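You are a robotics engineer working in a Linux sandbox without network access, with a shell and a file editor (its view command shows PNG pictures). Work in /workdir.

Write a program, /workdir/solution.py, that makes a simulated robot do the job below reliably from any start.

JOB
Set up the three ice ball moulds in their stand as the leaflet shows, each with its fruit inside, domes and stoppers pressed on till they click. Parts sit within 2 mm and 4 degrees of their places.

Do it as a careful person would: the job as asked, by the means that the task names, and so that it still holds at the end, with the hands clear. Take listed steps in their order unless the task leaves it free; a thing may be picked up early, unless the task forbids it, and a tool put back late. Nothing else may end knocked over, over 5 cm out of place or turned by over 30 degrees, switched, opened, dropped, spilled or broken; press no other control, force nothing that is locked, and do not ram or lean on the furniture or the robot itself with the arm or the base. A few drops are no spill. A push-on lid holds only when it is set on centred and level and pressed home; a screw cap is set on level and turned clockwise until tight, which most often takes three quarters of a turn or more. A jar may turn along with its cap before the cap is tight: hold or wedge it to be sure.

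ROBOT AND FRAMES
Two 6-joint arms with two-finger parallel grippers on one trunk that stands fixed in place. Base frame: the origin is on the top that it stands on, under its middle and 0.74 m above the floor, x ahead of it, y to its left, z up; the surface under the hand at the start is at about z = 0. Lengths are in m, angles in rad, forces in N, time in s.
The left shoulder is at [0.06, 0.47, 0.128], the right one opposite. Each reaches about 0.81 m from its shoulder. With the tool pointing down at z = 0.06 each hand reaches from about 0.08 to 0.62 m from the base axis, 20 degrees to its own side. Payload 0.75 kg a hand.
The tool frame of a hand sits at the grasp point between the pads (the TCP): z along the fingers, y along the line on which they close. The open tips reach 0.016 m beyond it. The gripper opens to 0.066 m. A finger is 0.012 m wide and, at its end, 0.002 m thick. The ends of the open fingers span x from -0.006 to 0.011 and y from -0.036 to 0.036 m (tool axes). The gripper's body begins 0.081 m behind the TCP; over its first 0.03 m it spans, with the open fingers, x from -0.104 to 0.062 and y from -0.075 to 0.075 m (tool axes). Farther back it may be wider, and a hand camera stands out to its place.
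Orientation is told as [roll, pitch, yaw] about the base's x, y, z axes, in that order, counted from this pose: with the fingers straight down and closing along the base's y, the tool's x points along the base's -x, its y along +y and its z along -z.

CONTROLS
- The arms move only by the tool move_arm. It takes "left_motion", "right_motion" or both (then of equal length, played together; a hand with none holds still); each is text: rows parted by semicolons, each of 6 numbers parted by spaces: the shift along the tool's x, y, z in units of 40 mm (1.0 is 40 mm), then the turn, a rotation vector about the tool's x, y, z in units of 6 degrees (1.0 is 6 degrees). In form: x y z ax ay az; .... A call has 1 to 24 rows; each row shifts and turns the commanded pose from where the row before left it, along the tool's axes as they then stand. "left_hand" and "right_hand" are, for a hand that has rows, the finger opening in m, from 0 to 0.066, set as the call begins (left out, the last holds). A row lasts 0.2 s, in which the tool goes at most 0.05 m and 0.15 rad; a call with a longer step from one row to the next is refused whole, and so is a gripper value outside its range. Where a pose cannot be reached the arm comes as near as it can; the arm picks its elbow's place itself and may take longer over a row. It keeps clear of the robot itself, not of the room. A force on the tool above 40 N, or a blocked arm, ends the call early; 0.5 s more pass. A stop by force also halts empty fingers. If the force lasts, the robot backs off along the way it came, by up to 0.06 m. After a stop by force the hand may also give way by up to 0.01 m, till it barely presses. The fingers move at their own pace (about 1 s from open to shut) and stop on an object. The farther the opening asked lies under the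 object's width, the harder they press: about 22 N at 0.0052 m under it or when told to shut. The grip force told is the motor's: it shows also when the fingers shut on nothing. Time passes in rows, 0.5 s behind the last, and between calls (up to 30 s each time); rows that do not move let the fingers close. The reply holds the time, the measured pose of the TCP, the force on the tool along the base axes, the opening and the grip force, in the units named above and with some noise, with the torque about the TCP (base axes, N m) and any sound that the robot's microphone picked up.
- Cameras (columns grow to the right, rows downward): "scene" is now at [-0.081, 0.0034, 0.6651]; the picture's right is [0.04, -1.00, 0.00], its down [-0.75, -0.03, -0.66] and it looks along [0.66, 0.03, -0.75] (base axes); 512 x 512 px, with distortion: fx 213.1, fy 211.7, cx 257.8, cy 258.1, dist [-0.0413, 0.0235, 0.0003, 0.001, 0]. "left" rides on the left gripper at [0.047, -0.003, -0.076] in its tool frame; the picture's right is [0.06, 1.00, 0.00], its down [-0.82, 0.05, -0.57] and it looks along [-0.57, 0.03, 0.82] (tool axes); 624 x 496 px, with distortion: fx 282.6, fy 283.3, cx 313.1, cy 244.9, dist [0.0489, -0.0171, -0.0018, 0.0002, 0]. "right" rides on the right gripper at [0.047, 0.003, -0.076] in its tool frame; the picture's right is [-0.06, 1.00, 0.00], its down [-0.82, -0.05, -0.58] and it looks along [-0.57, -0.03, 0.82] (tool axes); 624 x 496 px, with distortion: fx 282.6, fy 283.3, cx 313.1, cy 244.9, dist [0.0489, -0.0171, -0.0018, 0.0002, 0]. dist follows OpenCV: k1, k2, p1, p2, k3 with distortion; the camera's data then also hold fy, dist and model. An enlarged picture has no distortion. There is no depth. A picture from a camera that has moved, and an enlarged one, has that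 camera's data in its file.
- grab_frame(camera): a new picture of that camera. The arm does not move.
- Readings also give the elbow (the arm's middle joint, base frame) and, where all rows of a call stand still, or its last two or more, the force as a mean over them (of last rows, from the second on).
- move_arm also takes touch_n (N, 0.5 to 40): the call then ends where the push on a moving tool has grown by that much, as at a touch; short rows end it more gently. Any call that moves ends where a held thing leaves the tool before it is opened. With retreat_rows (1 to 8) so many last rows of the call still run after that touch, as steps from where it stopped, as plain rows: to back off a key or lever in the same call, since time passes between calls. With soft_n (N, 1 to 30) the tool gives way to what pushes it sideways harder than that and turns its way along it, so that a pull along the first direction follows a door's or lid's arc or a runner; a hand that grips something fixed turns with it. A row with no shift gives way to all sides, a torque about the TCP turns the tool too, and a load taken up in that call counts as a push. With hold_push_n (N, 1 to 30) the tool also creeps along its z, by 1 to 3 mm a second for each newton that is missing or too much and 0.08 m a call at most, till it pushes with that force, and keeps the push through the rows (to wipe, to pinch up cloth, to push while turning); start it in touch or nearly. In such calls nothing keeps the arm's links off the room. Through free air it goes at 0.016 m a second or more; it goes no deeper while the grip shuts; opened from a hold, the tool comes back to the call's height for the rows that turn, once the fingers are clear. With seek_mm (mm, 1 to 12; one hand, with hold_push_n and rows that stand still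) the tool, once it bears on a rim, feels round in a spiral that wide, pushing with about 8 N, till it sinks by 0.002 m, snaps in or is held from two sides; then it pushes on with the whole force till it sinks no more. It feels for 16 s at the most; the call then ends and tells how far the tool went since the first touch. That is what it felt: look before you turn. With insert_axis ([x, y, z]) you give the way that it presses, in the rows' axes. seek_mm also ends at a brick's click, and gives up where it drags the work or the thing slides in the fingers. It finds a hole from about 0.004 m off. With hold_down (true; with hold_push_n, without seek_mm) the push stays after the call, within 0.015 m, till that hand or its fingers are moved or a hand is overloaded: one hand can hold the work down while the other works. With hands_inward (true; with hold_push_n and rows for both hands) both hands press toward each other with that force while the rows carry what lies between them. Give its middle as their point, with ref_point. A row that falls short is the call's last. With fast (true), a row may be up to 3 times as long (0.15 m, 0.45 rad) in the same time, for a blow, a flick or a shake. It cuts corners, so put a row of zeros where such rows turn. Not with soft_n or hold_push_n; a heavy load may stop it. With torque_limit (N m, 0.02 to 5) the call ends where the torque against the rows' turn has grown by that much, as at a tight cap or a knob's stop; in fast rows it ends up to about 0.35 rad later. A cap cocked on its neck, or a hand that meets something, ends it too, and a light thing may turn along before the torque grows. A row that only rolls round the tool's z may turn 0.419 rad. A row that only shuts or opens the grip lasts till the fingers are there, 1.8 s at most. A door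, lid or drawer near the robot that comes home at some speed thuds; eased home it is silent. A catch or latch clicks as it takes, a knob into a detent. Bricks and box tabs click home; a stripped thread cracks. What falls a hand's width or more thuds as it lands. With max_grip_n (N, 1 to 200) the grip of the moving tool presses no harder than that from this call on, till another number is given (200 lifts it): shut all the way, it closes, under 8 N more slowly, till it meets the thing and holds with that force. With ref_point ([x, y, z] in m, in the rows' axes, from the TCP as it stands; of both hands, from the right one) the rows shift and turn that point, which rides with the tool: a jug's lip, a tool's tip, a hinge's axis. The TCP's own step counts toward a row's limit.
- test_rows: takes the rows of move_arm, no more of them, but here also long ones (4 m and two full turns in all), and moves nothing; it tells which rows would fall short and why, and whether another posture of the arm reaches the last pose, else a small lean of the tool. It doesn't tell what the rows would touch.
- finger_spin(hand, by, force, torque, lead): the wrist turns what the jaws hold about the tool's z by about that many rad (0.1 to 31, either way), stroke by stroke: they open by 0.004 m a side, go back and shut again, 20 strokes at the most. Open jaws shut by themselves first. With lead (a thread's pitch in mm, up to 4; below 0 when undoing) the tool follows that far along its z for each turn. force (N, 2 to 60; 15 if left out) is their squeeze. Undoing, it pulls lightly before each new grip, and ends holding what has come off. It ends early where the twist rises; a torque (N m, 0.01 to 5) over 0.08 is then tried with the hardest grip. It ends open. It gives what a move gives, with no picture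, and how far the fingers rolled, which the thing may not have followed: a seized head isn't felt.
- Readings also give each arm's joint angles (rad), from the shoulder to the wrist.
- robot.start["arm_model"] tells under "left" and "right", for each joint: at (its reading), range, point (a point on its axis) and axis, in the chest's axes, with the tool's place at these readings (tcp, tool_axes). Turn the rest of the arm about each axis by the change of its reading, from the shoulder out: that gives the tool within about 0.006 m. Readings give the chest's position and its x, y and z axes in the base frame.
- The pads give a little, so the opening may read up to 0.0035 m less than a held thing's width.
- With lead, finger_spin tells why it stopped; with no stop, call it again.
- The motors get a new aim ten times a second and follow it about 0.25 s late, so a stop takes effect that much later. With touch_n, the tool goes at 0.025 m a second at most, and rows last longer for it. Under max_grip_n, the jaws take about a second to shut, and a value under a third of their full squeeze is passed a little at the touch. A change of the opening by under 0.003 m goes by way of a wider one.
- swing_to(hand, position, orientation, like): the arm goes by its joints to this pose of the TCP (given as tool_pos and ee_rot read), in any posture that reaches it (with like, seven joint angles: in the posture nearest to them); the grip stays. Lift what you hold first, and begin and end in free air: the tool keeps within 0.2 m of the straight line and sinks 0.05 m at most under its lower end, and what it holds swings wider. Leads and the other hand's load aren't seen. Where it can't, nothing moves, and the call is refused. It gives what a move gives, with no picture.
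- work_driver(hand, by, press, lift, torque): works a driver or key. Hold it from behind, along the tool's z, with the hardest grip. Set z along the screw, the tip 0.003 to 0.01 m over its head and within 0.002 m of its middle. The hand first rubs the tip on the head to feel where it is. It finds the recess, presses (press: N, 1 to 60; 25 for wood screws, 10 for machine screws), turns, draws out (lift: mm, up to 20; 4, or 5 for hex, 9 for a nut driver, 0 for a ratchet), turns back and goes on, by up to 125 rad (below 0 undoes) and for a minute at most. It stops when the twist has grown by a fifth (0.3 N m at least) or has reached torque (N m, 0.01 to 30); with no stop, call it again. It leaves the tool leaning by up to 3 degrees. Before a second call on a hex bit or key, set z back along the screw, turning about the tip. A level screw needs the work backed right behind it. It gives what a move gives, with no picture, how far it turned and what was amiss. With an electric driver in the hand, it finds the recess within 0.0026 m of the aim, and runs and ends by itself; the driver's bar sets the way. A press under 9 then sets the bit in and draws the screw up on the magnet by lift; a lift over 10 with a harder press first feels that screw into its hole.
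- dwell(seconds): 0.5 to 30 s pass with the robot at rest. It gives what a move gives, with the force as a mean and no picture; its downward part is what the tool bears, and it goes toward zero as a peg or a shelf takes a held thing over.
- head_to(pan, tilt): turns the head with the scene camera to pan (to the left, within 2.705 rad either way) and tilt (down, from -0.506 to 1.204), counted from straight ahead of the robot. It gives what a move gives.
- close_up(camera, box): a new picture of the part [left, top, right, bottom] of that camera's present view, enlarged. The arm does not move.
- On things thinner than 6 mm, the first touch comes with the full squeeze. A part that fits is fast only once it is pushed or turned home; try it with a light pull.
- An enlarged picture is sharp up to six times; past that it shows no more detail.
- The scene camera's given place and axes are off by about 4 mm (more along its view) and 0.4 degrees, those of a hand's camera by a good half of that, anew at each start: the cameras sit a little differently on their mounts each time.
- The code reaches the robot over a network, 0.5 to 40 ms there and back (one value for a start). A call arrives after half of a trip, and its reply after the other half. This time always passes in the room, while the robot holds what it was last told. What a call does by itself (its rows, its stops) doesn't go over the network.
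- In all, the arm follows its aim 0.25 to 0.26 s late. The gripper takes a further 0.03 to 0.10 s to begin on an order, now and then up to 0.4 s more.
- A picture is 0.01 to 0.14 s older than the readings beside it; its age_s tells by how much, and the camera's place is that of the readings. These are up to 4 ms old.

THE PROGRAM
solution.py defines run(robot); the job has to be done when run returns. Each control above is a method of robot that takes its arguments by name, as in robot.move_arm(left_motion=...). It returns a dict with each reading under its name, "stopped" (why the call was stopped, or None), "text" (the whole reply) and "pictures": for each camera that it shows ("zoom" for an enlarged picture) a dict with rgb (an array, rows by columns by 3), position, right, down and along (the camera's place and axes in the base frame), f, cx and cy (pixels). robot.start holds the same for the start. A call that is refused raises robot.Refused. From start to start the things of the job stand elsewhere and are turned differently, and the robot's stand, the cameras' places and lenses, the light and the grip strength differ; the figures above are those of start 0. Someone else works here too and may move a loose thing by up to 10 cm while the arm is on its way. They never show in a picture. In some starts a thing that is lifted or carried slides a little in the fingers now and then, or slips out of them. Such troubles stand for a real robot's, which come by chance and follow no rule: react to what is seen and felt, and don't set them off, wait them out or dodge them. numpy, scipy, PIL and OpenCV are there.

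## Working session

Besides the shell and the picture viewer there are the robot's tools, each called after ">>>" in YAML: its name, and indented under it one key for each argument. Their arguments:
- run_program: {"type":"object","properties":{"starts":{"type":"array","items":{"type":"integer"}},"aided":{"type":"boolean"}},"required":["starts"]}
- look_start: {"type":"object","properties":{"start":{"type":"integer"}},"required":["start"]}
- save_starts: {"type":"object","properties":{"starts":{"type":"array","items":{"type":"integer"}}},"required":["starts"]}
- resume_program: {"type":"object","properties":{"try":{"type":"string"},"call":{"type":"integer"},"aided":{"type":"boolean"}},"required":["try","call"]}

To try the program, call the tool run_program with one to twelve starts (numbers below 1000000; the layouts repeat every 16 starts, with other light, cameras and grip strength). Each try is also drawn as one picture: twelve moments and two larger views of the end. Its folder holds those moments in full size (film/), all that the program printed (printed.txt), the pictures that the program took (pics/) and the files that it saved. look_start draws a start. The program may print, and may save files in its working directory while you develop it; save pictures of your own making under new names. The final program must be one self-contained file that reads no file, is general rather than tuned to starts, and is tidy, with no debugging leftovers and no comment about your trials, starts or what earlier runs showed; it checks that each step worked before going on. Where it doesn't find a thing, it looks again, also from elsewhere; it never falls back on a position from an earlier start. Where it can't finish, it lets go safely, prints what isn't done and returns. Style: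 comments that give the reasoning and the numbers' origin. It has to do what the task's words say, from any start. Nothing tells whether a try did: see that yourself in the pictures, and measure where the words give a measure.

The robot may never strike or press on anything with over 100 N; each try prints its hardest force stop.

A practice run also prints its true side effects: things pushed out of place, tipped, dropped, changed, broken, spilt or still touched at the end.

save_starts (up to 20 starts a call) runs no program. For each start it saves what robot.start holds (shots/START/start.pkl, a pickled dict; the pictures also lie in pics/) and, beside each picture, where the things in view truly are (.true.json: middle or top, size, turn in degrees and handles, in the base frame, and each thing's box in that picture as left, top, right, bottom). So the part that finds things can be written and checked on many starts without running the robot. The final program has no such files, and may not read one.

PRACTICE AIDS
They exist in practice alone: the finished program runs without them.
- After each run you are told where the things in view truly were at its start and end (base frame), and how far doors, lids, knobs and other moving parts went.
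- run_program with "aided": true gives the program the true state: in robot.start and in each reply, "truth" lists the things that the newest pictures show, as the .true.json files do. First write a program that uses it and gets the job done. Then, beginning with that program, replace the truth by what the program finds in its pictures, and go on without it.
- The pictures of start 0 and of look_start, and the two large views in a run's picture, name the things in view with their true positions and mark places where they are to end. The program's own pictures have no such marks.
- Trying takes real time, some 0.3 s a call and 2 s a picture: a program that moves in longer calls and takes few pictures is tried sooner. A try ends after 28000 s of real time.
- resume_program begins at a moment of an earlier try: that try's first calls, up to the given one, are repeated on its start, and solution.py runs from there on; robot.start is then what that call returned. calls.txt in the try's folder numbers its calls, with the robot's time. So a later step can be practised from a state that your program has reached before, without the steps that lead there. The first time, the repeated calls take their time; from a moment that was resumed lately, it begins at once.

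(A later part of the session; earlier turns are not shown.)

```bash
cd /workdir; cat dev/src/c_arm.py dev/src/e_hand.py
```

```text
# ---------------------------------------------------------------- the arms

ROW_SHIFT, ROW_TURN = 0.04, 6 * DEG       # the units of a row of move_arm
FULL_OPEN = 0.066
WALL_Y = -0.595                           # the room's wall, just beyond the right shoulder
# Joint friction and sag, from commands against readings: how far a command has to lead a joint
# whose angle rises, or one whose angle falls (rad).
LEAD_RISING = np.array([1, -3, -3, 3, 3, 3]) * 1e-3
LEAD_FALLING = np.array([-6, -34, -15, -2, -3, -7]) * 1e-3
PLAY = np.array([12, 10, 12, 16, 16, 12]) * 1e-3     # a step back by this much crosses a gear's play


class Arm:
    """One arm with its gripper.

    Joints are waist, shoulder, elbow, forearm roll, wrist pitch and wrist roll. Poses given to
    the moves are true poses. `offsets` (true joint angles minus read ones) and `shift`, both learnt
    from pictures of the stand, turn them into readings, and `lead` turns those into commands.
    """

    def __init__(self, robot, side):
        self.robot, self.side = robot, side
        model = robot.start["arm_model"][side]
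        chest = np.array(robot.start["chest position"])
        points = np.array(model["point"]) + chest
        sense = np.sign(model["axis"][0][2])
        self.senses = np.array([sense, 1, 1, sense, 1, sense])
        self.limits = np.sort(np.delete(model["range"], 2, axis=0) * self.senses[:, None], axis=1)
        self.shoulder, elbow, wrist = points[1], points[3], points[5]
        self.upper_arm = np.linalg.norm(elbow - self.shoulder)
        self.forearm = np.linalg.norm(wrist - elbow)
        self.hand = np.linalg.norm(model["tcp"] + chest - wrist)
        # The upper arm is cranked: the elbow lies this angle ahead of the shoulder's reading.
        reach = (elbow - self.shoulder) @ heading(sense * model["at"][0])
        self.crank = np.arctan2(reach, elbow[2] - self.shoulder[2]) - model["at"][1]
        self.offsets, self.shift, self.lead = np.zeros(6), np.zeros(3), np.zeros(6)
        self.ways = None                  # the joints' directions in the last settling
        self.clicks = 0
        self.note(robot.start)
        # Rows count from the commanded pose, which is known exactly only from a swing to a stop.
        self.command, self.exact = self.reading, False

    def note(self, reply):
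        self.joints = np.delete(reply[self.side + "_joint angles"], 2) * self.senses
        self.opening = reply[self.side + "_gripper_width"]
        self.force = np.array(reply[self.side + "_ft_force"])
        rotation = Rotation.from_euler("xyz", reply[self.side + "_ee_rot"]).as_matrix()
        self.reading = pose_of(reply[self.side + "_tool_pos"], rotation @ TOOL_DOWN)
        self.clicks += any(sound in str(reply.get("heard")) for sound in ("snap", "click"))

    # -- kinematics

    def forward(self, joints):
        across = np.array([0.0, 1.0, 0.0])
        waist = turn(UP * joints[0])
        elbow = self.shoulder + waist @ turn(across * (joints[1] + self.crank))[:, 2] * self.upper_arm
        forearm = waist @ turn(across * (joints[1] + joints[2]))
        tool = forearm @ turn(UP * joints[3]) @ turn(across * joints[4]) @ turn(UP * joints[5])
        return pose_of(elbow + forearm[:, 2] * self.forearm + tool[:, 2] * self.hand, tool)

    def solve(self, pose):
        """Joint angles for a pose, elbow up; a pose out of reach gives the stretched arm."""
        wrist = pose[:3, 3] - pose[:3, 2] * self.hand - self.shoulder
        cosine = np.clip((wrist @ wrist - self.upper_arm ** 2 - self.forearm ** 2)
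                         / (2 * self.upper_arm * self.forearm), -1, 1)
        bend = np.arccos(cosine)
        waist = np.arctan2(wrist[1], wrist[0])
        lean = (np.arctan2(np.hypot(wrist[0], wrist[1]), wrist[2])
                - np.arctan2(self.forearm * np.sin(bend), self.upper_arm + self.forearm * cosine))
        rest = (turn(UP * waist) @ turn([0, lean + bend, 0])).T @ pose[:3, :3]
        return np.array([waist, lean - self.crank, bend + self.crank, np.arctan2(rest[1, 2], rest[0, 2]),
                         np.arccos(np.clip(rest[2, 2], -1, 1)), np.arctan2(rest[2, 1], -rest[2, 0])])

    def strain(self, joints):
        """0 for an easy posture, growing toward awkward ones, infinite for those not to be taken."""
        # The back of the upper arm swings out behind the shoulder when the hand comes near.
        back = 0.3 * np.sin(joints[1]) - 0.02 * np.cos(joints[1])
        back_y = self.shoulder[1] + back * np.sin(joints[0]) - 0.03 * abs(np.cos(joints[0]))
        bend = joints[2] - self.crank
        margins = np.r_[joints - self.limits[:, 0], self.limits[:, 1] - joints]
        if back_y < WALL_Y or margins.min() < 0.13 or bend < 0.4 or joints[4] < 0.3 or abs(joints[3]) > 1.5:
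            return np.inf
        # A nearly straight elbow or wrist follows its command badly.
        return (4 * max(0, 0.9 - bend) ** 2 + 4 * max(0, 0.7 - joints[4]) ** 2
                + 10 * max(0, 0.3 - margins.min()) + 0.3 * joints[3] ** 2 + 0.02 * joints[5] ** 2)

    def pose_at(self, joints):
        return shifted(self.forward(joints + self.offsets), self.shift)

    def joints_for(self, pose):
        return self.solve(shifted(pose, -self.shift)) - self.offsets

    def at_height(self, joints, height):
        """The joints with the tool shifted to that height; at a joint's limit, it leans or falls short."""
        pose = self.pose_at(joints)
        lifted = joints + wrapped(self.joints_for(shifted(pose, UP * (height - pose[2, 3]))) - joints)
        least = np.maximum(self.limits[:, 0] + 0.08, [-np.inf, -np.inf, self.crank + 0.3, -np.inf, 0.2, -np.inf])
        return np.clip(lifted, least, self.limits[:, 1] - 0.08)

    @property
    def pose(self):
        """Where the tool is believed to be."""
        return self.pose_at(self.joints)

    # -- moves

    def rows(self, poses):
        steps = [inverse(a) @ b for a, b in zip([self.command] + poses, poses)]
        rows = [np.r_[step[:3, 3] / ROW_SHIFT, turn_vector(step[:3, :3]) / ROW_TURN] for step in steps]
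        return {self.side + "_motion": ";".join(" ".join(f"{value:.5f}" for value in row) for row in rows)}

    def play(self, poses, opening=None, **options):
        """Send the commanded poses as one row each; returns why the arm stopped, or None."""
        if opening is not None:
            options[self.side + "_hand"] = float(np.clip(opening, 0, FULL_OPEN))
        for first in range(0, len(poses), 24):
            batch = poses[first:first + 24]
            reply = self.robot.move_arm(**self.rows(batch), **options)
            self.note(reply)
            self.command = batch[-1]
            if reply["stopped"] or "out of reach" in reply["text"] or "hold_push_n" in options:
                self.command, self.exact, self.lead, self.ways = self.reading, False, np.zeros(6), None
                return reply["stopped"] or "it is not where it was sent"
        return None

    def allows(self, poses):
        """Whether the controller, which also keeps the robot off itself, would go through these poses."""
        stations = [self.joints_for(pose) for pose in poses]
        stations = list(np.linspace(self.joints, stations[0], 5)[1:-1]) + stations
        reply = self.robot.test_rows(**self.rows([self.forward(joints) for joints in stations]))
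        return not reply.get(self.side + " hand would fall short")

    def poses_along(self, commands, stride):
        """Commanded poses that pass the given joint angles, within the limits of a row."""
        poses, joints = [], self.solve(self.command)
        for command in commands:
            fine = [self.forward(q) for q in np.linspace(joints, command, 5)]
            need = max(max(shift / stride, angle / 0.135) for shift, angle in map(gap_between, fine, fine[1:]))
            count = int(np.ceil(4 * need - 1e-3))
            poses += [self.forward(q) for q in np.linspace(joints, command, count + 1)[1:]]
            joints = command
        return poses or [self.command]

    def swing(self, pose):
        """An absolute move in free air; after it the commanded pose is known again."""
        self.lead, self.ways = (LEAD_RISING + LEAD_FALLING) / 2, None
        joints = self.joints_for(pose) + self.lead
        command = self.forward(joints)
        angles = Rotation.from_matrix(command[:3, :3] @ TOOL_DOWN).as_euler("xyz")
        reply = self.robot.swing_to(hand=self.side, position=command[:3, 3].tolist(), orientation=angles.tolist(),
                                    like=np.insert(joints * self.senses, 2, 0).tolist())
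        self.note(reply)
        self.command, self.exact = (self.reading, False) if reply["stopped"] else (command, True)

    def follow(self, poses, stride=0.045, **options):
        """Pass the poses by the joints, leading each joint by its friction."""
        commands, joints, self.ways = [], self.joints, None
        for goal in map(self.joints_for, poses):
            step = goal - joints
            lead = np.where(np.abs(step) < 3e-3, self.lead, np.where(step > 0, LEAD_RISING, LEAD_FALLING))
            if np.abs(lead - self.lead).max() > 8e-3:
                commands.append(joints + lead)
            commands.append(goal + lead)
            joints, self.lead = goal, lead
        stopped = self.play(self.poses_along(commands, stride), **options)
        if stopped:
            raise Trouble(f"the {self.side} arm was stopped on its way: {stopped}")

    def settle(self, pose, way_in, **options):
        """Come to the pose with each joint last moving as it will on the way further in.

        Friction and gear play then stand the same after every such approach and all through the
        next move, so what a picture shows here can be corrected to about a millimetre.
        """
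        goal = self.joints_for(pose)
        if self.ways is None:
            self.ways = np.where(self.joints_for(shifted(pose, 0.02 * way_in)) - goal > -2e-3, 1, -1)
            self.lead = np.where(self.ways > 0, LEAD_RISING, LEAD_FALLING)
        back = self.joints_for(shifted(pose, -0.008 * way_in)) - self.ways * PLAY
        commands = [back + self.lead - self.ways * (LEAD_RISING - LEAD_FALLING), back + self.lead]
        approach = [self.forward(goal + self.lead + share * (back - goal)) for share in (0.6, 0.3, 0.1, 0, 0, 0)]
        stopped = self.play(self.poses_along(commands, 0.02) + approach, **options)
        if stopped:
            raise Trouble(f"the {self.side} arm was stopped near its goal: {stopped}")
        self.lead = self.solve(self.command) - self.joints

    def slide(self, pose, stride=0.005, **options):
        """A short straight move that keeps the present lead; returns why it stopped, or None."""
        goal = self.forward(self.joints_for(pose) + self.lead)
        shift, angle = gap_between(self.command, goal)
        count = max(1, int(np.ceil(max(shift / stride, angle / 0.06))))
        return self.play([blend(self.command, goal, (k + 1) / count) for k in range(count)], **options)

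    def seek(self, way_in, force):
        """Feel round in a spiral until the held thing sinks in, and then push it home."""
        self.play([self.command] * 2, hold_push_n=force, seek_mm=4, insert_axis=(self.pose[:3, :3].T @ way_in).tolist())

    def grip(self, opening, **options):
        self.play([self.command], opening, **options)


# ---------------------------------------------------------------- the hands

WHOLE_VIEW, NEAR_VIEW = [0, 0, 624, 496], [112, 0, 512, 318]      # the latter: what lies before the fingers
# Spread of the joints' reading errors (rad) and of the arm's place as the scene camera has it (m).
ERROR_SPREAD = np.array([13, 5, 8, 40, 23, 38, 7, 5, 4]) * 1e-3


def hand_outline(opening):
    """Points on the outside of the hand, in the tool frame, from the robot's data sheet."""
    fingers = [(x, opening / 2 + thick, 0.016 - back)
               for back in np.array([0, 5, 11, 19, 30, 44, 60, 78]) * MM
               for x in np.linspace(-3 * MM - 0.33 * back, 9 * MM + 0.19 * back, 3)
               for thick in (0, 2.5 * MM + 0.45 * back)]
    body = [(x, y, -0.081) for x in np.linspace(-0.104, 0.062, 8) for y in np.linspace(-0.075, 0.075, 7)]
    camera = [(0.064, y, -0.064) for y in (-0.021, 0, 0.021)]
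    wrist = [(x, y, z) for x in (-0.07, 0.07) for y in (-0.07, 0.07) for z in (-0.13, -0.19)]
    return np.vstack([fingers, np.array(fingers) * [1, -1, 1], body, camera, wrist])


class Hand(Arm):
    """An arm with its camera, and the part that it holds."""

    def __init__(self, robot, side):
        super().__init__(robot, side)
        self.told_mount = inverse(self.reading) @ camera_pose(robot.start["pictures"][side])
        self.mount = self.told_mount      # the camera in the tool frame
        self.calibrated = False
        self.held, self.grasp = None, None        # the part, and its pose in the tool frame
        # Parked here, the arm hides none of the work from the scene camera.
        self.rest = pose_of([0.33, 0.9 * self.shoulder[1], 0.25], TOOL_DOWN)

    def outline(self, opening):
        points = hand_outline(opening)
        return np.vstack([points] + [hull[::3] for hull in self.held.shape.placed(self.grasp)]) if self.held else points

    def play(self, poses, opening=None, **options):
        stopped = super().play(poses, opening, **options)
        if self.held and (self.opening < self.held.grip.width - 6 * MM or "left the tool" in (stopped or "")):
            part, self.held = self.held, None
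            part.lost_at = self.pose[:3, 3]
            super().play([self.command], open_width(part))
            raise Trouble(f"the {part.name} slipped out of the fingers")
        return stopped

    def look(self, box=WHOLE_VIEW):
        picture = self.robot.close_up(camera=self.side, box=box)["pictures"]["zoom"]
        # The arm may have crept since its last reply; the picture's place tells by how much.
        reading = camera_pose(picture) @ inverse(self.told_mount)
        self.joints, self.reading = self.joints + self.solve(reading) - self.solve(self.reading), reading
        view = View(picture, self.pose @ self.mount)
        view.hidden |= view.cover([apply(self.pose, hull) for hull in finger_hulls(self.opening)], 4)
        return view

    def align_camera(self):
        """Correct the camera's mounting error, by the fingers that it sees."""
        view = View(self.robot.close_up(camera=self.side, box=WHOLE_VIEW)["pictures"]["zoom"], self.told_mount)
        edges = finger_edges(self.opening)
        pose, _ = refine(view, np.eye(4), lambda eye: [edges], view.eye, [0.003] * 6, narrowing(25))
        dbg('fingers', self.side, support(view, pose, edges).mean(), pose[:3, 3] / MM, turn_vector(pose[:3, :3]) / DEG)  #DBG
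        if support(view, pose, edges).mean() < 0.6:
            raise Trouble(f"the {self.side} camera does not make out its fingers")
        self.mount = inverse(pose) @ self.told_mount

    def learn(self, sights):
        """Fit the arm's errors to sights, each its joint readings and the tool's true pose."""
        def misses(errors):
            self.offsets, self.shift = np.split(errors * ERROR_SPREAD, [6])
            poses = [(self.pose_at(joints), true) for joints, true in sights]
            return np.concatenate([errors] + [np.r_[(a - b)[:3, 3] / MM, turn_vector(a[:3, :3] @ b[:3, :3].T) / (0.4 * DEG)]
                                              for a, b in poses])

        return np.abs(misses(least_squares(misses, np.zeros(9), loss="soft_l1").x)[9:]).max(initial=0)

    def see_held(self, view, blends=False):
        """Measure how the part sits in the fingers, and hide it in the view.

        Where it `blends` with what lies behind it, only a plain change is believed.
        """
        part, local = self.held, view.in_frame(self.pose)
        pivot, down = part.grip.height * UP, self.pose[:3, :3].T @ -UP

        def rated(grasp):
            borne = np.concatenate(part.borne_out(local, grasp))
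            return borne.sum() / (len(borne) + 5), grasp

        # Flat pads centre it between them and square it to them; it is free to slide and to rock.
        spread = np.array([4 * MM, 0.6 * MM, 4 * MM, 1.5 * DEG, 8 * DEG, 1.5 * DEG])
        fits = []
        starts = [(0, 0, 3), (0, 0, 12), (4, 0, 12), (-4, 0, 12), (8, 0, 12), (13, 0, 12), (0, 0, 28)]
        for slid, rocked, reach in starts + [(0, rocked, 12) for rocked in (12, -12, 24, -24) if not blends]:
            start = self.grasp @ pose_of(pivot, turn(self.grasp[1, :3] * rocked * DEG)) @ pose_of(-pivot)
            start = shifted(start, slid * MM * down)
            fits.append(rated(refine(local, start, part.edges, pivot, spread, narrowing(reach))[0]))
            if fits[-1][0] > 0.8:
                break
        quality, grasp = max(fits, key=lambda fit: fit[0])
        before = rated(self.grasp)[0]
        if part.kind == "stopper" and (blends or gap_between(grasp, self.grasp)[1] < 7 * DEG):
            # Its picture tells its tilt only to some 3 degrees; how it lay on the table tells more.
            start = shifted(self.grasp, apply(grasp, pivot) - apply(self.grasp, pivot))
            grasp, _ = refine(local, start, part.edges, pivot, np.minimum(spread, 0.25 * DEG), (4, 3, 2))
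        dbg('  held', before, quality, (apply(grasp, pivot) - apply(self.grasp, pivot)) / MM, turn_vector(grasp[:3, :3] @ self.grasp[:3, :3].T) / DEG)  #DBG
        # The smaller it looks, the worse that tells its distance; weigh it against how parts slide.
        moved, sight = (apply(grasp, pivot) - start for start in (apply(self.grasp, pivot), local.eye))
        sideways, depth = (0.5, 30) if blends else (1.2, 0.025 / part.shape.radius)
        likely = sideways ** 2 * np.eye(3) + 4 ** 2 * np.outer(down, down)
        error = 0.2 ** 2 * np.eye(3) + depth ** 2 * np.outer(unit(sight), unit(sight))
        grasp = shifted(grasp, -error @ np.linalg.solve(likely + error, moved))
        if quality > (max(0.3, before + 0.15) if blends else 0.3):
            dbg('   taken', (apply(grasp, pivot) - apply(self.grasp, pivot)) / MM)  #DBG
            self.grasp = grasp
        elif not blends:
            raise Trouble(f"the {part.name} cannot be made out in the hand")
        show(local, [(self.grasp, part.edges(apply(inverse(self.grasp), local.eye)))])  #DBG
        view.hidden |= local.cover(part.shape.placed(self.grasp), 4)
```

```bash
cd /workdir; cat dev/src/d_bench.py
```

```text
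# ---------------------------------------------------------------- what lies on the bench

# A part's place when it is home, above its socket's floor: the bowl's bottom is 4 mm thick, the
# dome's 7 mm skirt enters the 36 mm cup, and the stopper's 8.8 mm plug enters the 41 mm dome.
SEAT_HEIGHTS = {"cup": 0, "fruit": 4 * MM, "dome": 29 * MM, "stopper": 61.2 * MM}
TABLE_X, TABLE_Y = (0.0, 0.66), (-0.57, 0.60)        # the part of the table where things are looked for


def off_mast(points):
    """How far each point is from the scene camera's mast, which stands at the origin."""
    return np.hypot(points[..., 0], points[..., 1]) - 0.045


class Relief:
    """A height map of the things on the table, for keeping the hands off them."""

    CELL = 2.5 * MM
    CORNER, SHAPE = np.array([-0.15, -0.7]), (360, 560)
    LEVELS = np.array([11.5, 21, 25, 30, 36, 42, 48, 56, 68, 82, 96, 130, 180, 230, 290]) * MM

    def __init__(self, heights=None):
        self.heights = np.zeros(self.SHAPE, np.float32) if heights is None else heights.copy()
        self.layers = None

    @classmethod
    def cells(cls, points):
        """Column and row in the map."""
        return ((np.asarray(points)[..., :2] - cls.CORNER) / cls.CELL)[..., ::-1]

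    @classmethod
    def grid(cls, height):
        rows, columns = np.indices(cls.SHAPE)
        return np.dstack([cls.CORNER[0] + rows * cls.CELL, cls.CORNER[1] + columns * cls.CELL,
                          np.full(cls.SHAPE, height)])

    def add(self, hulls):
        for points in hulls:
            body = np.zeros_like(self.heights)
            cv2.fillConvexPoly(body, cv2.convexHull(np.round(self.cells(points)).astype(np.int32)), points[:, 2].max())
            np.maximum(self.heights, body, out=self.heights)
        self.layers = None

    def height_at(self, point):
        column, row = np.clip(np.round(self.cells(point)).astype(int), 0, np.array(self.SHAPE[::-1]) - 1)
        return self.heights[row, column]

    def gaps(self, points):
        """For each level that things reach, how far the points are from such things, seen from above."""
        if self.layers is None:
            self.layers = []
            for below, level in zip(np.r_[1 * MM, self.LEVELS], self.LEVELS):
                mask = (self.heights > below).astype(np.uint8)
                if (self.heights[mask > 0] <= level).any():
                    gap = cv2.distanceTransform(1 - mask, cv2.DIST_L2, 5) - cv2.distanceTransform(mask, cv2.DIST_L2, 5)
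                    self.layers.append((level, gap * self.CELL))
        cells = self.cells(points)
        return [(level, sample(gap, cells)) for level, gap in self.layers]

    def clearance(self, points):
        """How far each point is from the nearest thing, the table apart; negative inside one."""
        return np.min([np.maximum(gap, points[..., 2] - level) for level, gap in self.gaps(points)], axis=0)

    def highest_near(self, points, reach):
        return np.max([level * (gap < reach) for level, gap in self.gaps(points)], axis=0)


def from_above(view, image, height):
    """An image of the view, laid out like the relief's map as if all were at that height."""
    pixels = view.project(Relief.grid(height)).astype(np.float32)
    return cv2.remap(image, pixels[..., 0], pixels[..., 1], cv2.INTER_NEAREST)


def on_table(places):
    x, y = places[..., 0], places[..., 1]
    return (x > TABLE_X[0]) & (x < TABLE_X[1]) & (y > TABLE_Y[0]) & (y < TABLE_Y[1])


def outlines(mask, least_area):
    contours = cv2.findContours(mask.astype(np.uint8), cv2.RETR_EXTERNAL, cv2.CHAIN_APPROX_SIMPLE)[0]
    return [contour for contour in contours if cv2.contourArea(contour) > least_area]


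def leaflet_mask(view, stand_middle):
    """The leaflet is the white thing behind the stand; its drawings would pass for parts."""
    darkest, brightest = view.rgb.min(axis=2), view.rgb.max(axis=2)
    rows, columns = np.indices(darkest.shape)
    places = view.on_level(np.dstack([columns, rows]), 0) - stand_middle
    # Glare pales the wood, so white is judged against the table's own tint.
    tint = 1 - darkest / (brightest + 1)
    white = (tint < 0.25 * np.median(tint)) & (darkest > 0.7 * np.median(brightest))
    white &= (np.abs(places[..., 1]) < 0.45) & (places[..., 0] > 0.09)
    white = cv2.morphologyEx(white.astype(np.uint8), cv2.MORPH_CLOSE, np.ones((5, 5)))
    mask = view.blank()
    for contour in outlines(cv2.morphologyEx(white, cv2.MORPH_OPEN, np.ones((7, 7))), 500):
        if contour[..., 1].min() < 10:    # it is tall, and runs out of the picture
            cv2.fillConvexPoly(mask, cv2.convexHull(contour), 1)
    return mask


def board_heights(views):
    """The boards are dark brown rectangles; the tan rings on them stand up to 21 mm high."""
    dark, tan = np.zeros(Relief.SHAPE, np.uint8), np.zeros(Relief.SHAPE, np.uint8)
    within = on_table(Relief.grid(0))
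    for view in views:
        red, green, blue = np.moveaxis(from_above(view, view.rgb, BOARD_TOP), 2, 0)
        wooden = within & (red > 1.15 * green) & (green > 1.05 * blue) | within & (green > 1.25 * blue)
        wooden &= from_above(view, 1 - view.hidden, BOARD_TOP) > 0
        table = np.percentile(green[wooden], 60)
        dark |= wooden & (green < 0.64 * table)
        tan |= wooden & (green > 0.72 * table)
    heights = np.zeros(Relief.SHAPE, np.float32)
    solid = cv2.morphologyEx(cv2.morphologyEx(dark, cv2.MORPH_CLOSE, np.ones((3, 3))), cv2.MORPH_OPEN, np.ones((9, 9)))
    for contour in outlines(solid, 0.012 / Relief.CELL ** 2):
        cv2.fillConvexPoly(heights, np.round(cv2.boxPoints(cv2.minAreaRect(contour))).astype(np.int32), BOARD_TOP)
    inner = cv2.erode(heights, np.ones((11, 11))) > 0
    heights[cv2.morphologyEx(tan & inner, cv2.MORPH_CLOSE, np.ones((5, 5))) > 0] = 0.0205
    return heights


class Bench:
    """What is known of the stand, the parts and the rest of the table."""

    def __init__(self, robot):
        self.robot = robot
        picture = robot.start["pictures"]["scene"]
        self.lens = Lens(picture, camera_pose(picture))
        self.parts = [Part(kind, colour) for kind in SEAT_HEIGHTS for colour in COLOURS]
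        self.placed = []                  # the parts that are in the stand
        self.stand = None
        self.leaflet, self.boards = Relief(), Relief()

    @property
    def loose(self):
        return [part for part in self.parts if part not in self.placed]

    def is_due(self, part):
        """Whether all that goes under the part is in place."""
        return part is next((other for other in self.loose if other.colour == part.colour), None)

    def seat(self, part):
        """The part's home, in the stand's frame."""
        return pose_of(SOCKETS[part.colour] + UP * SEAT_HEIGHTS[part.kind])

    def mounted(self):
        return [Body(part.shape, part.colour, self.seat(part)) for part in self.placed if part.kind != "fruit"]

    def stand_hulls(self):
        plate = np.vstack([rectangle(UP * height, PLATE_HALF) for height in (0, PLATE_TOP)])
        return [apply(self.stand, plate)] + [hull for body in RINGS + self.mounted()
                                             for hull in body.solid.placed(self.stand @ body.pose)]

    def relief(self, without=None):
        relief = Relief(np.maximum(self.leaflet.heights, self.boards.heights))
        relief.add(self.stand_hulls())
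        for part in self.loose:
            if part.pose is not None and part is not without:
                relief.add(part.shape.placed(part.pose))
        return relief

    def conceal(self, view, part, known):
        """A copy of the view without what looks like the part: labels, the moulds so far, and known parts."""
        view = copy.copy(view)
        colour = "pink" if part.name == "cherry" else part.colour
        hulls = [apply(self.stand, rectangle(label_middle(colour), LABEL_HALF))]
        for other in self.placed:
            if other.cue in (colour, part.cue):
                hulls += other.shape.placed(self.stand @ self.seat(other))
        hulls += [hull for other in known for hull in other.shape.placed(other.pose)]
        view.hidden = view.hidden | view.cover(hulls, int(2.5 * MM * view.scale(self.stand[:3, 3])) + 1)
        return view

    def floors_at(self, place):
        """The heights at which a part seen there may rest: table or board, and on the stand more."""
        if not on_table(place) or self.leaflet.height_at(place) > 0:
            return []
        by_stand = (np.abs(apply(inverse(self.stand), place)[:2]) < PLATE_HALF + 0.015).all()
        return [BOARD_TOP / 2] + ([20 * MM, 40 * MM] if by_stand else [])

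    def sight(self, view, parts, wanted, depth_spread, focus, known=()):
        """Convincing fits of the parts, at places for which wanted(place) holds."""
        found = [sighting for part in parts for sighting in sightings(
            self.conceal(view, part, known), part, lambda place: self.floors_at(place) if wanted(place) else [],
            depth_spread, focus)]
        # The scene camera is not believed where a closer look has failed twice.
        return [(score, part, pose) for score, part, pose in found if view.pose is not self.lens.pose
                or sum(np.linalg.norm(apply(pose, part.shape.middle) - place) < 0.02 for place in part.missed_at) < 2]

    def pick_out(self, view, part, depth_spread, focus, within=1.0):
        """Whether the view shows the part that near the focus; notes its pose."""
        rivals = [other for other in self.loose if other.cue == part.cue]
        known = [other for other in rivals if other is not part and other.pose is not None and within < 1]
        found = self.sight(view, rivals, lambda place: np.linalg.norm((place - focus)[:2]) < within, depth_spread, focus, known)
        dbg('  sight', [(round(s, 2), p.name, round(lowest(p.shape, q) / MM), round(angle_between(q[:3, 2], UP) / DEG)) for s, p, q in found])  #DBG
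        if part not in self.adopt(found):
            return False
        if part.kind in ("fruit", "stopper") or view.pose is self.lens.pose:
            self.lay_down(part, view.eye, 0.014 if view.pose is self.lens.pose else 0.008)
        return True

    def inspect(self, view, part):
        """Whether the view shows the part in its seat, or askew on it; notes its pose."""
        # The stand is placed by all but this mould, whose state is in question.
        around = copy.copy(view)
        others = [body for body in self.mounted() if body.colour != part.colour]
        if part.kind in ("dome", "stopper"):
            around.hidden = view.hidden | view.cover(DOME.placed(self.stand @ self.seat(Part("dome", part.colour))), 6)
        stand, _, quality = fit_stand(around, self.stand, others, [0.002] * 3 + [0.01] * 3, 0.005)
        view = view.in_frame(stand if quality > 0.3 else self.stand)
        pose = fit_on_seat(view, part, self.seat(part), self.mounted())
        show(view, [] if pose is None else [(pose, part.edges(apply(inverse(pose), view.eye)))])  #DBG
        part.pose = None if pose is None else self.stand @ pose
        dbg('  seat?', quality, (stand - self.stand)[:3, 3] / MM, pose is not None and np.array(self.off_home(part)) / [MM, MM, DEG])  #DBG
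        return pose is not None

    def off_home(self, part):
        """How far the part's middle is from its home, sideways and in height, and its tilt."""
        miss = apply(inverse(self.stand @ self.seat(part)), part.middle) - part.shape.middle
        return np.linalg.norm(miss[:2]), abs(miss[2]), 0 if part.kind == "fruit" else angle_between(part.pose[:3, 2], UP)

    def is_on_seat(self, part):
        """Whether it lies in or on what takes it, however askew."""
        return part.pose is not None and self.off_home(part)[0] < 0.026

    def is_home(self, part):
        # A seated part is centred by its seat; one that has missed it stands on a rim, high or tilted.
        limits = (12 * MM, 9 * MM, 1) if part.kind == "fruit" else (3.5 * MM, 4 * MM, 6 * DEG)
        return part.pose is not None and np.less(self.off_home(part), limits).all()

    # -- the scene camera

    def scene_view(self, points):
        picture = self.robot.close_up(camera="scene", box=self.lens.box_around(points))["pictures"]["zoom"]
        return View(picture, self.lens.pose)

    def stand_guesses(self, view):
        """Where the stand was, then wherever two label-sized patches lie as two of its labels do."""
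        if self.stand is not None:
            yield self.stand
        coloured = np.max([view.cue(colour) for colour in COLOURS], axis=0)
        unlettered = cv2.morphologyEx(coloured, cv2.MORPH_CLOSE, np.ones((9, 9)))
        masks = {colour: view.patches(colour, 0) for colour in COLOURS}
        spots = [(max(COLOURS, key=lambda colour: np.count_nonzero(masks[colour] & blob)),
                  view.on_level(centroid(blob), PLATE_TOP))
                 for blob in blobs(view, (unlettered > 0.42).astype(np.uint8))
                 if 350e-6 < true_area(view, blob, PLATE_TOP) < 1300e-6]
        for (first, here), (second, there) in itertools.combinations(spots, 2):
            apart = label_middle(first) - label_middle(second)
            if first != second and abs(np.linalg.norm(here - there) - np.linalg.norm(apart)) < 0.01:
                rotation = turn_onto(apart, here - there)
                yield pose_of((here - rotation @ label_middle(first)) * [1, 1, 0], rotation)

    def find_stand(self, views):
        for view in views:
            for guess in self.stand_guesses(view):
                pose, _, quality = fit_stand(view, guess, self.mounted(), [0.01, 0.01, 0.006, 0.01, 0.01, 0.1], 0.008)
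                if quality > 0.45:
                    if self.stand is None:
                        # The stand is on the table, which corrects the camera's height.
                        self.lens.pose[2, 3] -= pose[2, 3]
                    self.stand = levelled(pose)
                    return
        raise Trouble("the stand is not to be seen")

    def survey(self):
        """Look over the table in three strips; both hands have to be out of the way."""
        views = [self.scene_view(rectangle(np.array([0.3, y, 0]), (0.26, 0.21))) for y in (0.04, 0.33, -0.27)]
        self.find_stand(views)
        self.check_mounted()
        shadow = np.zeros(Relief.SHAPE, np.uint8)
        for view in views:
            leaflet = leaflet_mask(view, self.stand[:3, 3])
            shadow |= from_above(view, leaflet, 0)
            view.hidden |= leaflet
        # The leaflet leans back from its foot at 56 degrees; take it for 65, and as 0.28 m high.
        behind = np.cumsum(np.maximum.accumulate(shadow, axis=0), axis=0) * Relief.CELL
        self.leaflet = Relief(np.minimum(behind * np.tan(65 * DEG), 0.28).astype(np.float32))
        missing = [part for part in self.loose if not self.still_there(views, part)]
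        for part in missing:
            part.pose = None
        found = []
        for view in views:
            margin = 0.035 * view.scale(self.stand[:3, 3])

            def wanted(place):
                pixel = view.project(place)
                return (pixel > margin).all() and (pixel < view.size - margin).all()

            found += self.sight(view, missing, wanted, 0.004, self.stand[:3, 3])
        found = self.adopt(found)
        for part in found:
            self.hide(views, part)
        self.boards = Relief(board_heights(views))
        for part in found:
            self.lay_down(part, self.lens.eye, 0.014)

    def check_mounted(self):
        """Count as loose again any mould's uppermost part that no longer shows in its seat."""
        tops = {part.colour: part for part in self.placed}.values()
        tops = [part for part in tops if part.kind != "fruit" and not part.doubted]
        if tops:
            view = self.scene_view(np.vstack(self.stand_hulls())).in_frame(self.stand)
            for part in tops:
                under = [body for body in self.mounted() if body.colour != part.colour or body.solid is not part.shape]
                if fit_on_seat(view, part, self.seat(part), under) is None:
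                    self.doubt(part)

    def doubt(self, part):
        """Have a part that counts as in place checked again from close by."""
        dbg(' doubt', part.name)  #DBG
        self.placed.remove(part)
        part.pose, part.doubted = None, True

    def lay_down(self, part, eye, most):
        """Size tells a part's distance poorly: move it along the line of sight until it rests."""
        points, sight = np.vstack(part.shape.placed(part.pose)), unit(part.middle - eye)
        foot = points[points[:, 2] < points[:, 2].min() + 0.5 * MM].mean(axis=0)
        for floor in (BOARD_TOP, 0):
            shift = sight * (floor - foot[2]) / sight[2]
            on_plate = (np.abs(apply(inverse(self.stand), foot + shift)[:2]) < PLATE_HALF).all()
            if abs(shift[2]) < most and (on_plate or self.boards.height_at(foot + shift) > 0) == (floor > 0):
                part.pose = shifted(part.pose, shift)
                return

    def hide(self, views, part, pose=None):
        for view in views:
            view.hidden |= view.cover(part.shape.placed(part.pose if pose is None else pose), 3)

    def still_there(self, views, part):
        if part.pose is None:
            return False
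        view = min(views, key=lambda view: np.abs(view.project(part.middle) - view.size / 2).max())
        pose, _ = refine(view, part.pose, part.edges, part.shape.middle, [0.004, 0.004, 0.002] + [DEG] * 3, (6, 4, 3, 2))
        outline = part.borne_out(view, pose)[0]
        if len(outline) < 12 or outline.mean() < 0.7 or (part.kind == "fruit" and judge_fruit(view, pose, part) < 0.3):
            return False
        self.hide(views, part, pose)
        return True

    def adopt(self, found):
        """Take the best sighting of each part, and each spot for one part only."""
        taken = []
        for _, part, pose in sorted(found, key=lambda sighting: -sighting[0]):
            middle = apply(pose, part.shape.middle)
            if part not in taken and all(np.linalg.norm((other.middle - middle)[:2]) > 0.016 for other in taken):
                part.pose = pose
                taken.append(part)
        return taken


def levelled(pose):
    """The same place and heading, flat on the table."""
    return pose_of(pose[:3, 3] * [1, 1, 0], turn_onto(pose[:3, 2], UP) @ pose[:3, :3])
```

```bash
cd /workdir; cat dev/src/f_plan.py
```

```text
# ---------------------------------------------------------------- choosing how to hold a part

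# height: where on the part's axis the pads meet it; bite: how far from the fingertips that is;
# width: of the part there; lean: how far the tool may lean off the part's axis when it is set in,
# and reach: when it is taken. The heights keep the fingertips 3 mm or more above the socket's
# ring, the dome's shoulder and the dome's neck.
Grip = collections.namedtuple("Grip", "height bite width lean reach")
GRIPS = {"cup": Grip(27 * MM, 8 * MM, 57 * MM, 30 * DEG, np.pi),
         "dome": Grip(35.5 * MM, 4.5 * MM, 22 * MM, 35 * DEG, 91 * DEG),
         "stopper": Grip(17 * MM, 4 * MM, 17.6 * MM, 50 * DEG, np.pi)}
BY_FLANGE = Grip(11.5 * MM, 6 * MM, 57 * MM, -np.pi, np.pi)         # only to right a dome that lies on its neck
ENTRY = {"cup": 14 * MM, "fruit": 32 * MM, "dome": 7 * MM, "stopper": 8.8 * MM}      # how far each goes into its seat
# A part let go at up to RIGHTING from upright falls onto its foot, one let go at TIPPED onto its
# side; both are 10 degrees or more short of where its weight would tip it the other way.
RIGHTING = {"cup": 45 * DEG, "fruit": 0, "dome": 50 * DEG, "stopper": 0}
TIPPED = 120 * DEG
ON_SIDE = {"cup": 90 * DEG, "fruit": 0, "dome": 125 * DEG, "stopper": 90 * DEG}
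SPINS = np.array([pose_of(rotation=turn(UP * angle)) for angle in np.arange(0, 360, 15) * DEG])
MOST_TILT = 56 * DEG                      # of the tool; beyond it the gripper's body comes down on the table
LEANS = np.arange(-180, 180, 10) * DEG
HOVER = 60 * MM                           # from this far back the hand's camera sees a part whole
RELAY_COST = 5                            # of setting a part down on the way, against strain and crowding
MOST_COST = 25                            # a plan that costs more would touch something


def grip_for(part, pose):
    if part.kind == "fruit":
        return Grip(part.shape.radius, 5 * MM, part.shape.height, 20 * DEG, np.pi)
    return BY_FLANGE if part.kind == "dome" and pose[2, 2] < -0.2 else GRIPS[part.kind]


def open_width(part):
    return min(FULL_OPEN, part.grip.width + 14 * MM)


def holding(part, lean):
    """The tool's pose in the part's frame: closing across its axis, and leaning about that line."""
    rotation = turn([0, lean, 0]) @ TOOL_DOWN
    return pose_of(UP * part.grip.height - rotation @ (TIPS - UP * part.grip.bite), rotation)


def backed(pose, distance):
    return shifted(pose, -distance * pose[:3, 2])


def squared(part):
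    """The part's pose, turned about its own axis so that its y is level."""
    axis = UP if part.kind == "fruit" else part.pose[:3, 2]
    if part.kind == "stopper":            # it rests only upright, on its head or flat on its side
        resting = UP * np.sign(axis[2]) if abs(axis[2]) > 0.7 else unit(axis * [1, 1, 0])
        axis = resting if angle_between(axis, resting) < 12 * DEG else axis
    level = unit(np.cross(UP, axis)) if abs(axis[2]) < np.cos(DEG) else unit(np.cross(axis, [1, 0, 0]))
    rotation = np.column_stack([np.cross(level, axis), level, axis])
    return pose_of(part.middle - rotation @ part.shape.middle, rotation)


def spun(hand, frame, hold, relief, opening):
    """The tool poses, as (cost, pose), that hold a part at `frame`; it is round, so there are many."""
    points = hand_outline(opening)
    room = 1 * MM + 0.07 * (0.016 - points[:, 2])        # pose errors grow with the distance from the tips
    options = []
    poses = frame @ SPINS @ hold
    for pose in poses[poses[:, 2, 2] < -np.cos(MOST_TILT)]:
        cost = hand.strain(hand.joints_for(pose)) + 0.5 * hand.strain(hand.joints_for(backed(pose, HOVER)))
        if cost < np.inf:
            placed = apply(pose, points)
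            gaps = np.min([relief.clearance(placed), off_mast(placed), placed[:, 2]], axis=0) - room
            crowding = 0.08 * np.square(ramp(gaps, 10 * MM, 0)).sum() + 2 * max(0, -gaps.min() / MM)
            options.append((cost + crowding + (angle_between(pose[:3, 2], -UP) / (35 * DEG)) ** 2, pose))
    return options


def cheapest(options):
    return min((option[0] for option in options), default=np.inf)


def seat_options(bench, relief, hand, part, hold):
    """The ways for this hand to set the part in, held thus."""
    lean = angle_between(hold[:3, 2], -UP)
    if lean > part.grip.lean + 6 * DEG:
        return []
    frame = bench.stand @ bench.seat(part)
    # With a fruit the fingers go into the cup, so the hand is checked as it passes the rim.
    above = UP * ENTRY["fruit"] * (part.kind == "fruit")
    return [(cost + 0.5 * (lean / part.grip.lean) ** 2, shifted(pose, -above), hand)
            for cost, pose in spun(hand, shifted(frame, above), hold, relief, open_width(part))]


def onward_costs(bench, relief, hand, part):
    """For each lean of a grasp, the cost of getting the part home: at once, or setting it down on the way."""
    costs = {lean: cheapest(seat_options(bench, relief, hand, part, holding(part, lean))) for lean in LEANS}
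    if part.kind == "fruit":              # it has no axis, so how it is taken does not bind how it is set in
        costs = dict.fromkeys(LEANS, min(costs.values()))
    for lean in LEANS:
        # With a small lean it can be stood upright, with a larger one laid on its side; from
        # straight above its foot it can only be moved to where there is more room.
        tilts = [max(0, abs(lean) - RIGHTING[part.kind]), max(0, abs(lean) - TIPPED), 0]
        costs[lean] = min([costs[lean]] + [(k + 1) * RELAY_COST + (tilt / (35 * DEG)) ** 2
                                           for k, tilt in enumerate(tilts) if tilt < (51, 45, 1)[k] * DEG])
    return {lean: cost for lean, cost in costs.items() if abs(lean) <= part.grip.reach}


def grasp_options(hand, part, frame, relief, onward, budget=MOST_COST):
    """The ways for this hand to take the part at `frame`, with the cost of getting it home from there."""
    return [(cost + onward[lean], pose, hand) for lean in onward if onward[lean] < budget
            for cost, pose in spun(hand, frame, holding(part, lean), relief, open_width(part))]


def pick_options(bench, hand, part):
    relief, part.grip = bench.relief(without=part), grip_for(part, part.pose)
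    return grasp_options(hand, part, squared(part), relief, onward_costs(bench, relief, hand, part))


def holds_of(hand):
    """The tool's pose in the held part's frame; a fruit has no axis, and allows any."""
    part = hand.held
    if part.kind != "fruit":
        return [inverse(hand.grasp)]
    centre = apply(hand.grasp, part.shape.middle)
    rotations = [holding(part, lean)[:3, :3] for lean in np.arange(-20, 21, 10) * DEG]
    return [pose_of(part.shape.middle - rotation @ centre, rotation) for rotation in rotations]


def free_spots(bench, relief, part):
    """Ten places on the table, some way apart, with room around them and not far from the stand."""
    spots = np.array([[x, y, 0] for x in np.arange(0.1, 0.48, 0.02) for y in np.arange(-0.24, 0.34, 0.02)])
    room = np.minimum(np.minimum(relief.clearance(spots), off_mast(spots)) - part.shape.radius, 0.045)
    merit = room / 0.01 - np.linalg.norm(spots - bench.stand[:3, 3], axis=1) / 0.15
    chosen = []
    for spot in spots[np.argsort(-merit)][np.sort(-merit) < 0]:
        if len(chosen) < 10 and all(np.linalg.norm(spot - other) > 0.055 for other in chosen):
            chosen.append(spot)
    return chosen


def resting(part, spot, tilt, azimuth):
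    """The part's pose with its middle over the spot, tilted thus and touching the table."""
    rotation = turn(UP * azimuth) @ turn([0, tilt, 0])
    pose = pose_of(spot - rotation @ part.shape.middle, rotation)
    return shifted(pose, -UP * lowest(part.shape, pose))


def relay_options(bench, relief, hand, hands):
    """The ways to set the held part down on a free spot, with the cost of getting it home from there."""
    part, holds, onward = hand.held, holds_of(hand), {}
    righting, on_side = RIGHTING[part.kind], ON_SIDE[part.kind]
    # The tilt at which it is let go, that at which it then rests, and a cost for the fall or the delay.
    stances = {(0, 0, 0)}
    if angle_between(holds[0][:3, 2], -UP) > 35 * DEG:
        stances |= {(tilt, 0, tilt) for tilt in (righting / 2, righting)}
        stances |= {(on_side, on_side, 0), (TIPPED, on_side, 0.5), (np.pi, np.pi, RELAY_COST)}
    options = []
    for (tilt, rest, extra), spot in itertools.product(sorted(stances), free_spots(bench, relief, part)):
        for azimuth in np.arange(0, 360, 30) * DEG if 0 < tilt < np.pi else [0]:
            ways = [way for hold in holds
                    for way in spun(hand, resting(part, spot, tilt, azimuth), hold, relief, open_width(part))]
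            budget = min(cheapest(options) + 2, MOST_COST) - cheapest(ways) - extra
            if budget > 0:
                after, frame = copy.copy(part), resting(part, spot, rest, azimuth)
                after.grip = grip_for(part, frame)
                if after.grip not in onward:
                    onward[after.grip] = {other: onward_costs(bench, relief, other, after) for other in hands}
                then = min(cheapest(grasp_options(other, after, frame, relief, costs, budget))
                           for other, costs in onward[after.grip].items())
                options += [(cost + extra + then, pose, hand) for cost, pose in ways]
    return options


def way_over(hand, corners, relief, opening):
    """Poses up, by the joints past the corners, and down to the last; None if there is no such way.

    A load is carried as low as the things allow, so that it has not far to fall.
    """
    ends, points = (hand.pose, corners[-1]), hand.outline(max(opening, hand.opening))
    room, stride = (0.018, 0.02) if hand.held else (0.028, 0.04)
    line = [hand.joints]
    for last in map(hand.joints_for, corners):
        count = max(1.2 * gap_between(hand.pose_at(line[-1]), hand.pose_at(last))[0] / stride, np.abs(last - line[-1]).max() / 0.12)
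        line += list(np.linspace(line[-1], last, int(count) + 2)[1:])
    steps = np.abs(np.subtract.outer(*[np.arange(len(line))] * 2))
    slope = 0.014 if hand.held else 0                    # for each step; an empty hand flies level
    heights = np.maximum(min(end[2, 3] for end in ends) * (not hand.held),
                         np.max([ends[k][2, 3] - 0.014 * steps[k] for k in (0, -1)], axis=0))
    for _ in range(6):
        way = [hand.pose_at(hand.at_height(joints, height)) for joints, height in zip(line, heights)]
        placed = np.stack([apply(pose, points) for pose in way])
        lacking = (np.maximum(relief.highest_near(placed, room), BOARD_TOP) + room - placed[..., 2]).max(axis=1)
        if lacking.max() < 2 * MM:
            break
        # Each station is as high as its neighbours need too.
        heights = np.maximum(heights, np.where(lacking > 0, heights + lacking - slope * np.maximum(steps - 1, 0), 0).max(axis=1))
    # The ends may be close by the mast; the way between is not to come closer.
    by_mast = min(0.015, *(off_mast(apply(end, points)).min() - 0.005 for end in ends))
    if lacking.max() > 2 * MM or heights.max() > 0.36 or off_mast(placed).min() < by_mast:
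        return None
    up, down = ([hand.pose_at(hand.at_height(line[k], level)) for level in np.arange(ends[k][2, 3], heights[k] - 0.02, 0.04)[1:]]
                for k in (0, -1))
    return up + way + down[::-1] + corners[-1:]


def way_to(bench, hand, goal, opening):
    """The way to the goal. A load goes along the stand's side, and not over other parts."""
    relief, here, routes = bench.relief(), hand.pose, [[]]      # each corner with the share of the turn made by then
    start, end = (apply(inverse(bench.stand), pose[:3, 3]) for pose in (here, goal))
    if hand.held:
        lane = PLATE_HALF[0] + hand.held.shape.radius + 0.022
        corner_y = np.clip(start[1], -PLATE_HALF[1] - 0.02, PLATE_HALF[1] + 0.02)
        for x in (-lane, lane):
            routes += [[([x, end[1], start[2]], 1)], [([x, corner_y, start[2]], 0.5), ([x, end[1], start[2]], 1)],
                       [([x, start[1], start[2]], 0.3), ([x, end[1], start[2]], 1)]]
    # Where nothing else serves, the hand goes and turns midway between the mast and the leaflet.
    detours = [[(apply(inverse(bench.stand), [x, *pose[1:3, 3]]), share) for share, pose in enumerate((here, goal))]
               for x in (0.26, 0.31)]
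    ways = []
    for route in routes + detours:
        if ways and route is detours[0]:
            break
        turned = [hand.pose_at(hand.joints + share * (hand.joints_for(goal) - hand.joints)) for _, share in route]
        corners = [pose_of(apply(bench.stand, spot), pose[:3, :3]) for (spot, _), pose in zip(route, turned)]
        if all(hand.strain(hand.joints_for(corner)) < 4 for corner in corners):
            poses = way_over(hand, corners + [goal], relief, opening)
            if poses:
                places = np.array([pose[:3, 3] for pose in poses])
                over_things = relief.highest_near(places, hand.held.shape.radius if hand.held else 0) > 21 * MM
                ways.append(((places[:, 2] / 0.06 + 4 * over_things).sum(), poses))
    if not ways:
        raise Trouble(f"the {hand.side} hand has no clear way")
    dbg('  ways', [round(w[0]) for w in ways], np.array([p[2, 3] for p in min(ways, key=lambda way: way[0])[1]][::2]) / MM if hand.held else '')  #DBG
    return min(ways, key=lambda way: way[0])[1]


def viewpoints(hand, relief, point, distance):
    """Tool poses, as (cost, pose, hand), from which the hand's camera looks down at the point."""
    return [(cost, pose, hand) for lean in np.array([0, -15, 15, 30]) * DEG
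            for cost, pose in spun(hand, pose_of(point), backed(pose_of(rotation=turn([0, lean, 0]) @ TOOL_DOWN), distance),
                                   relief, FULL_OPEN)]
```

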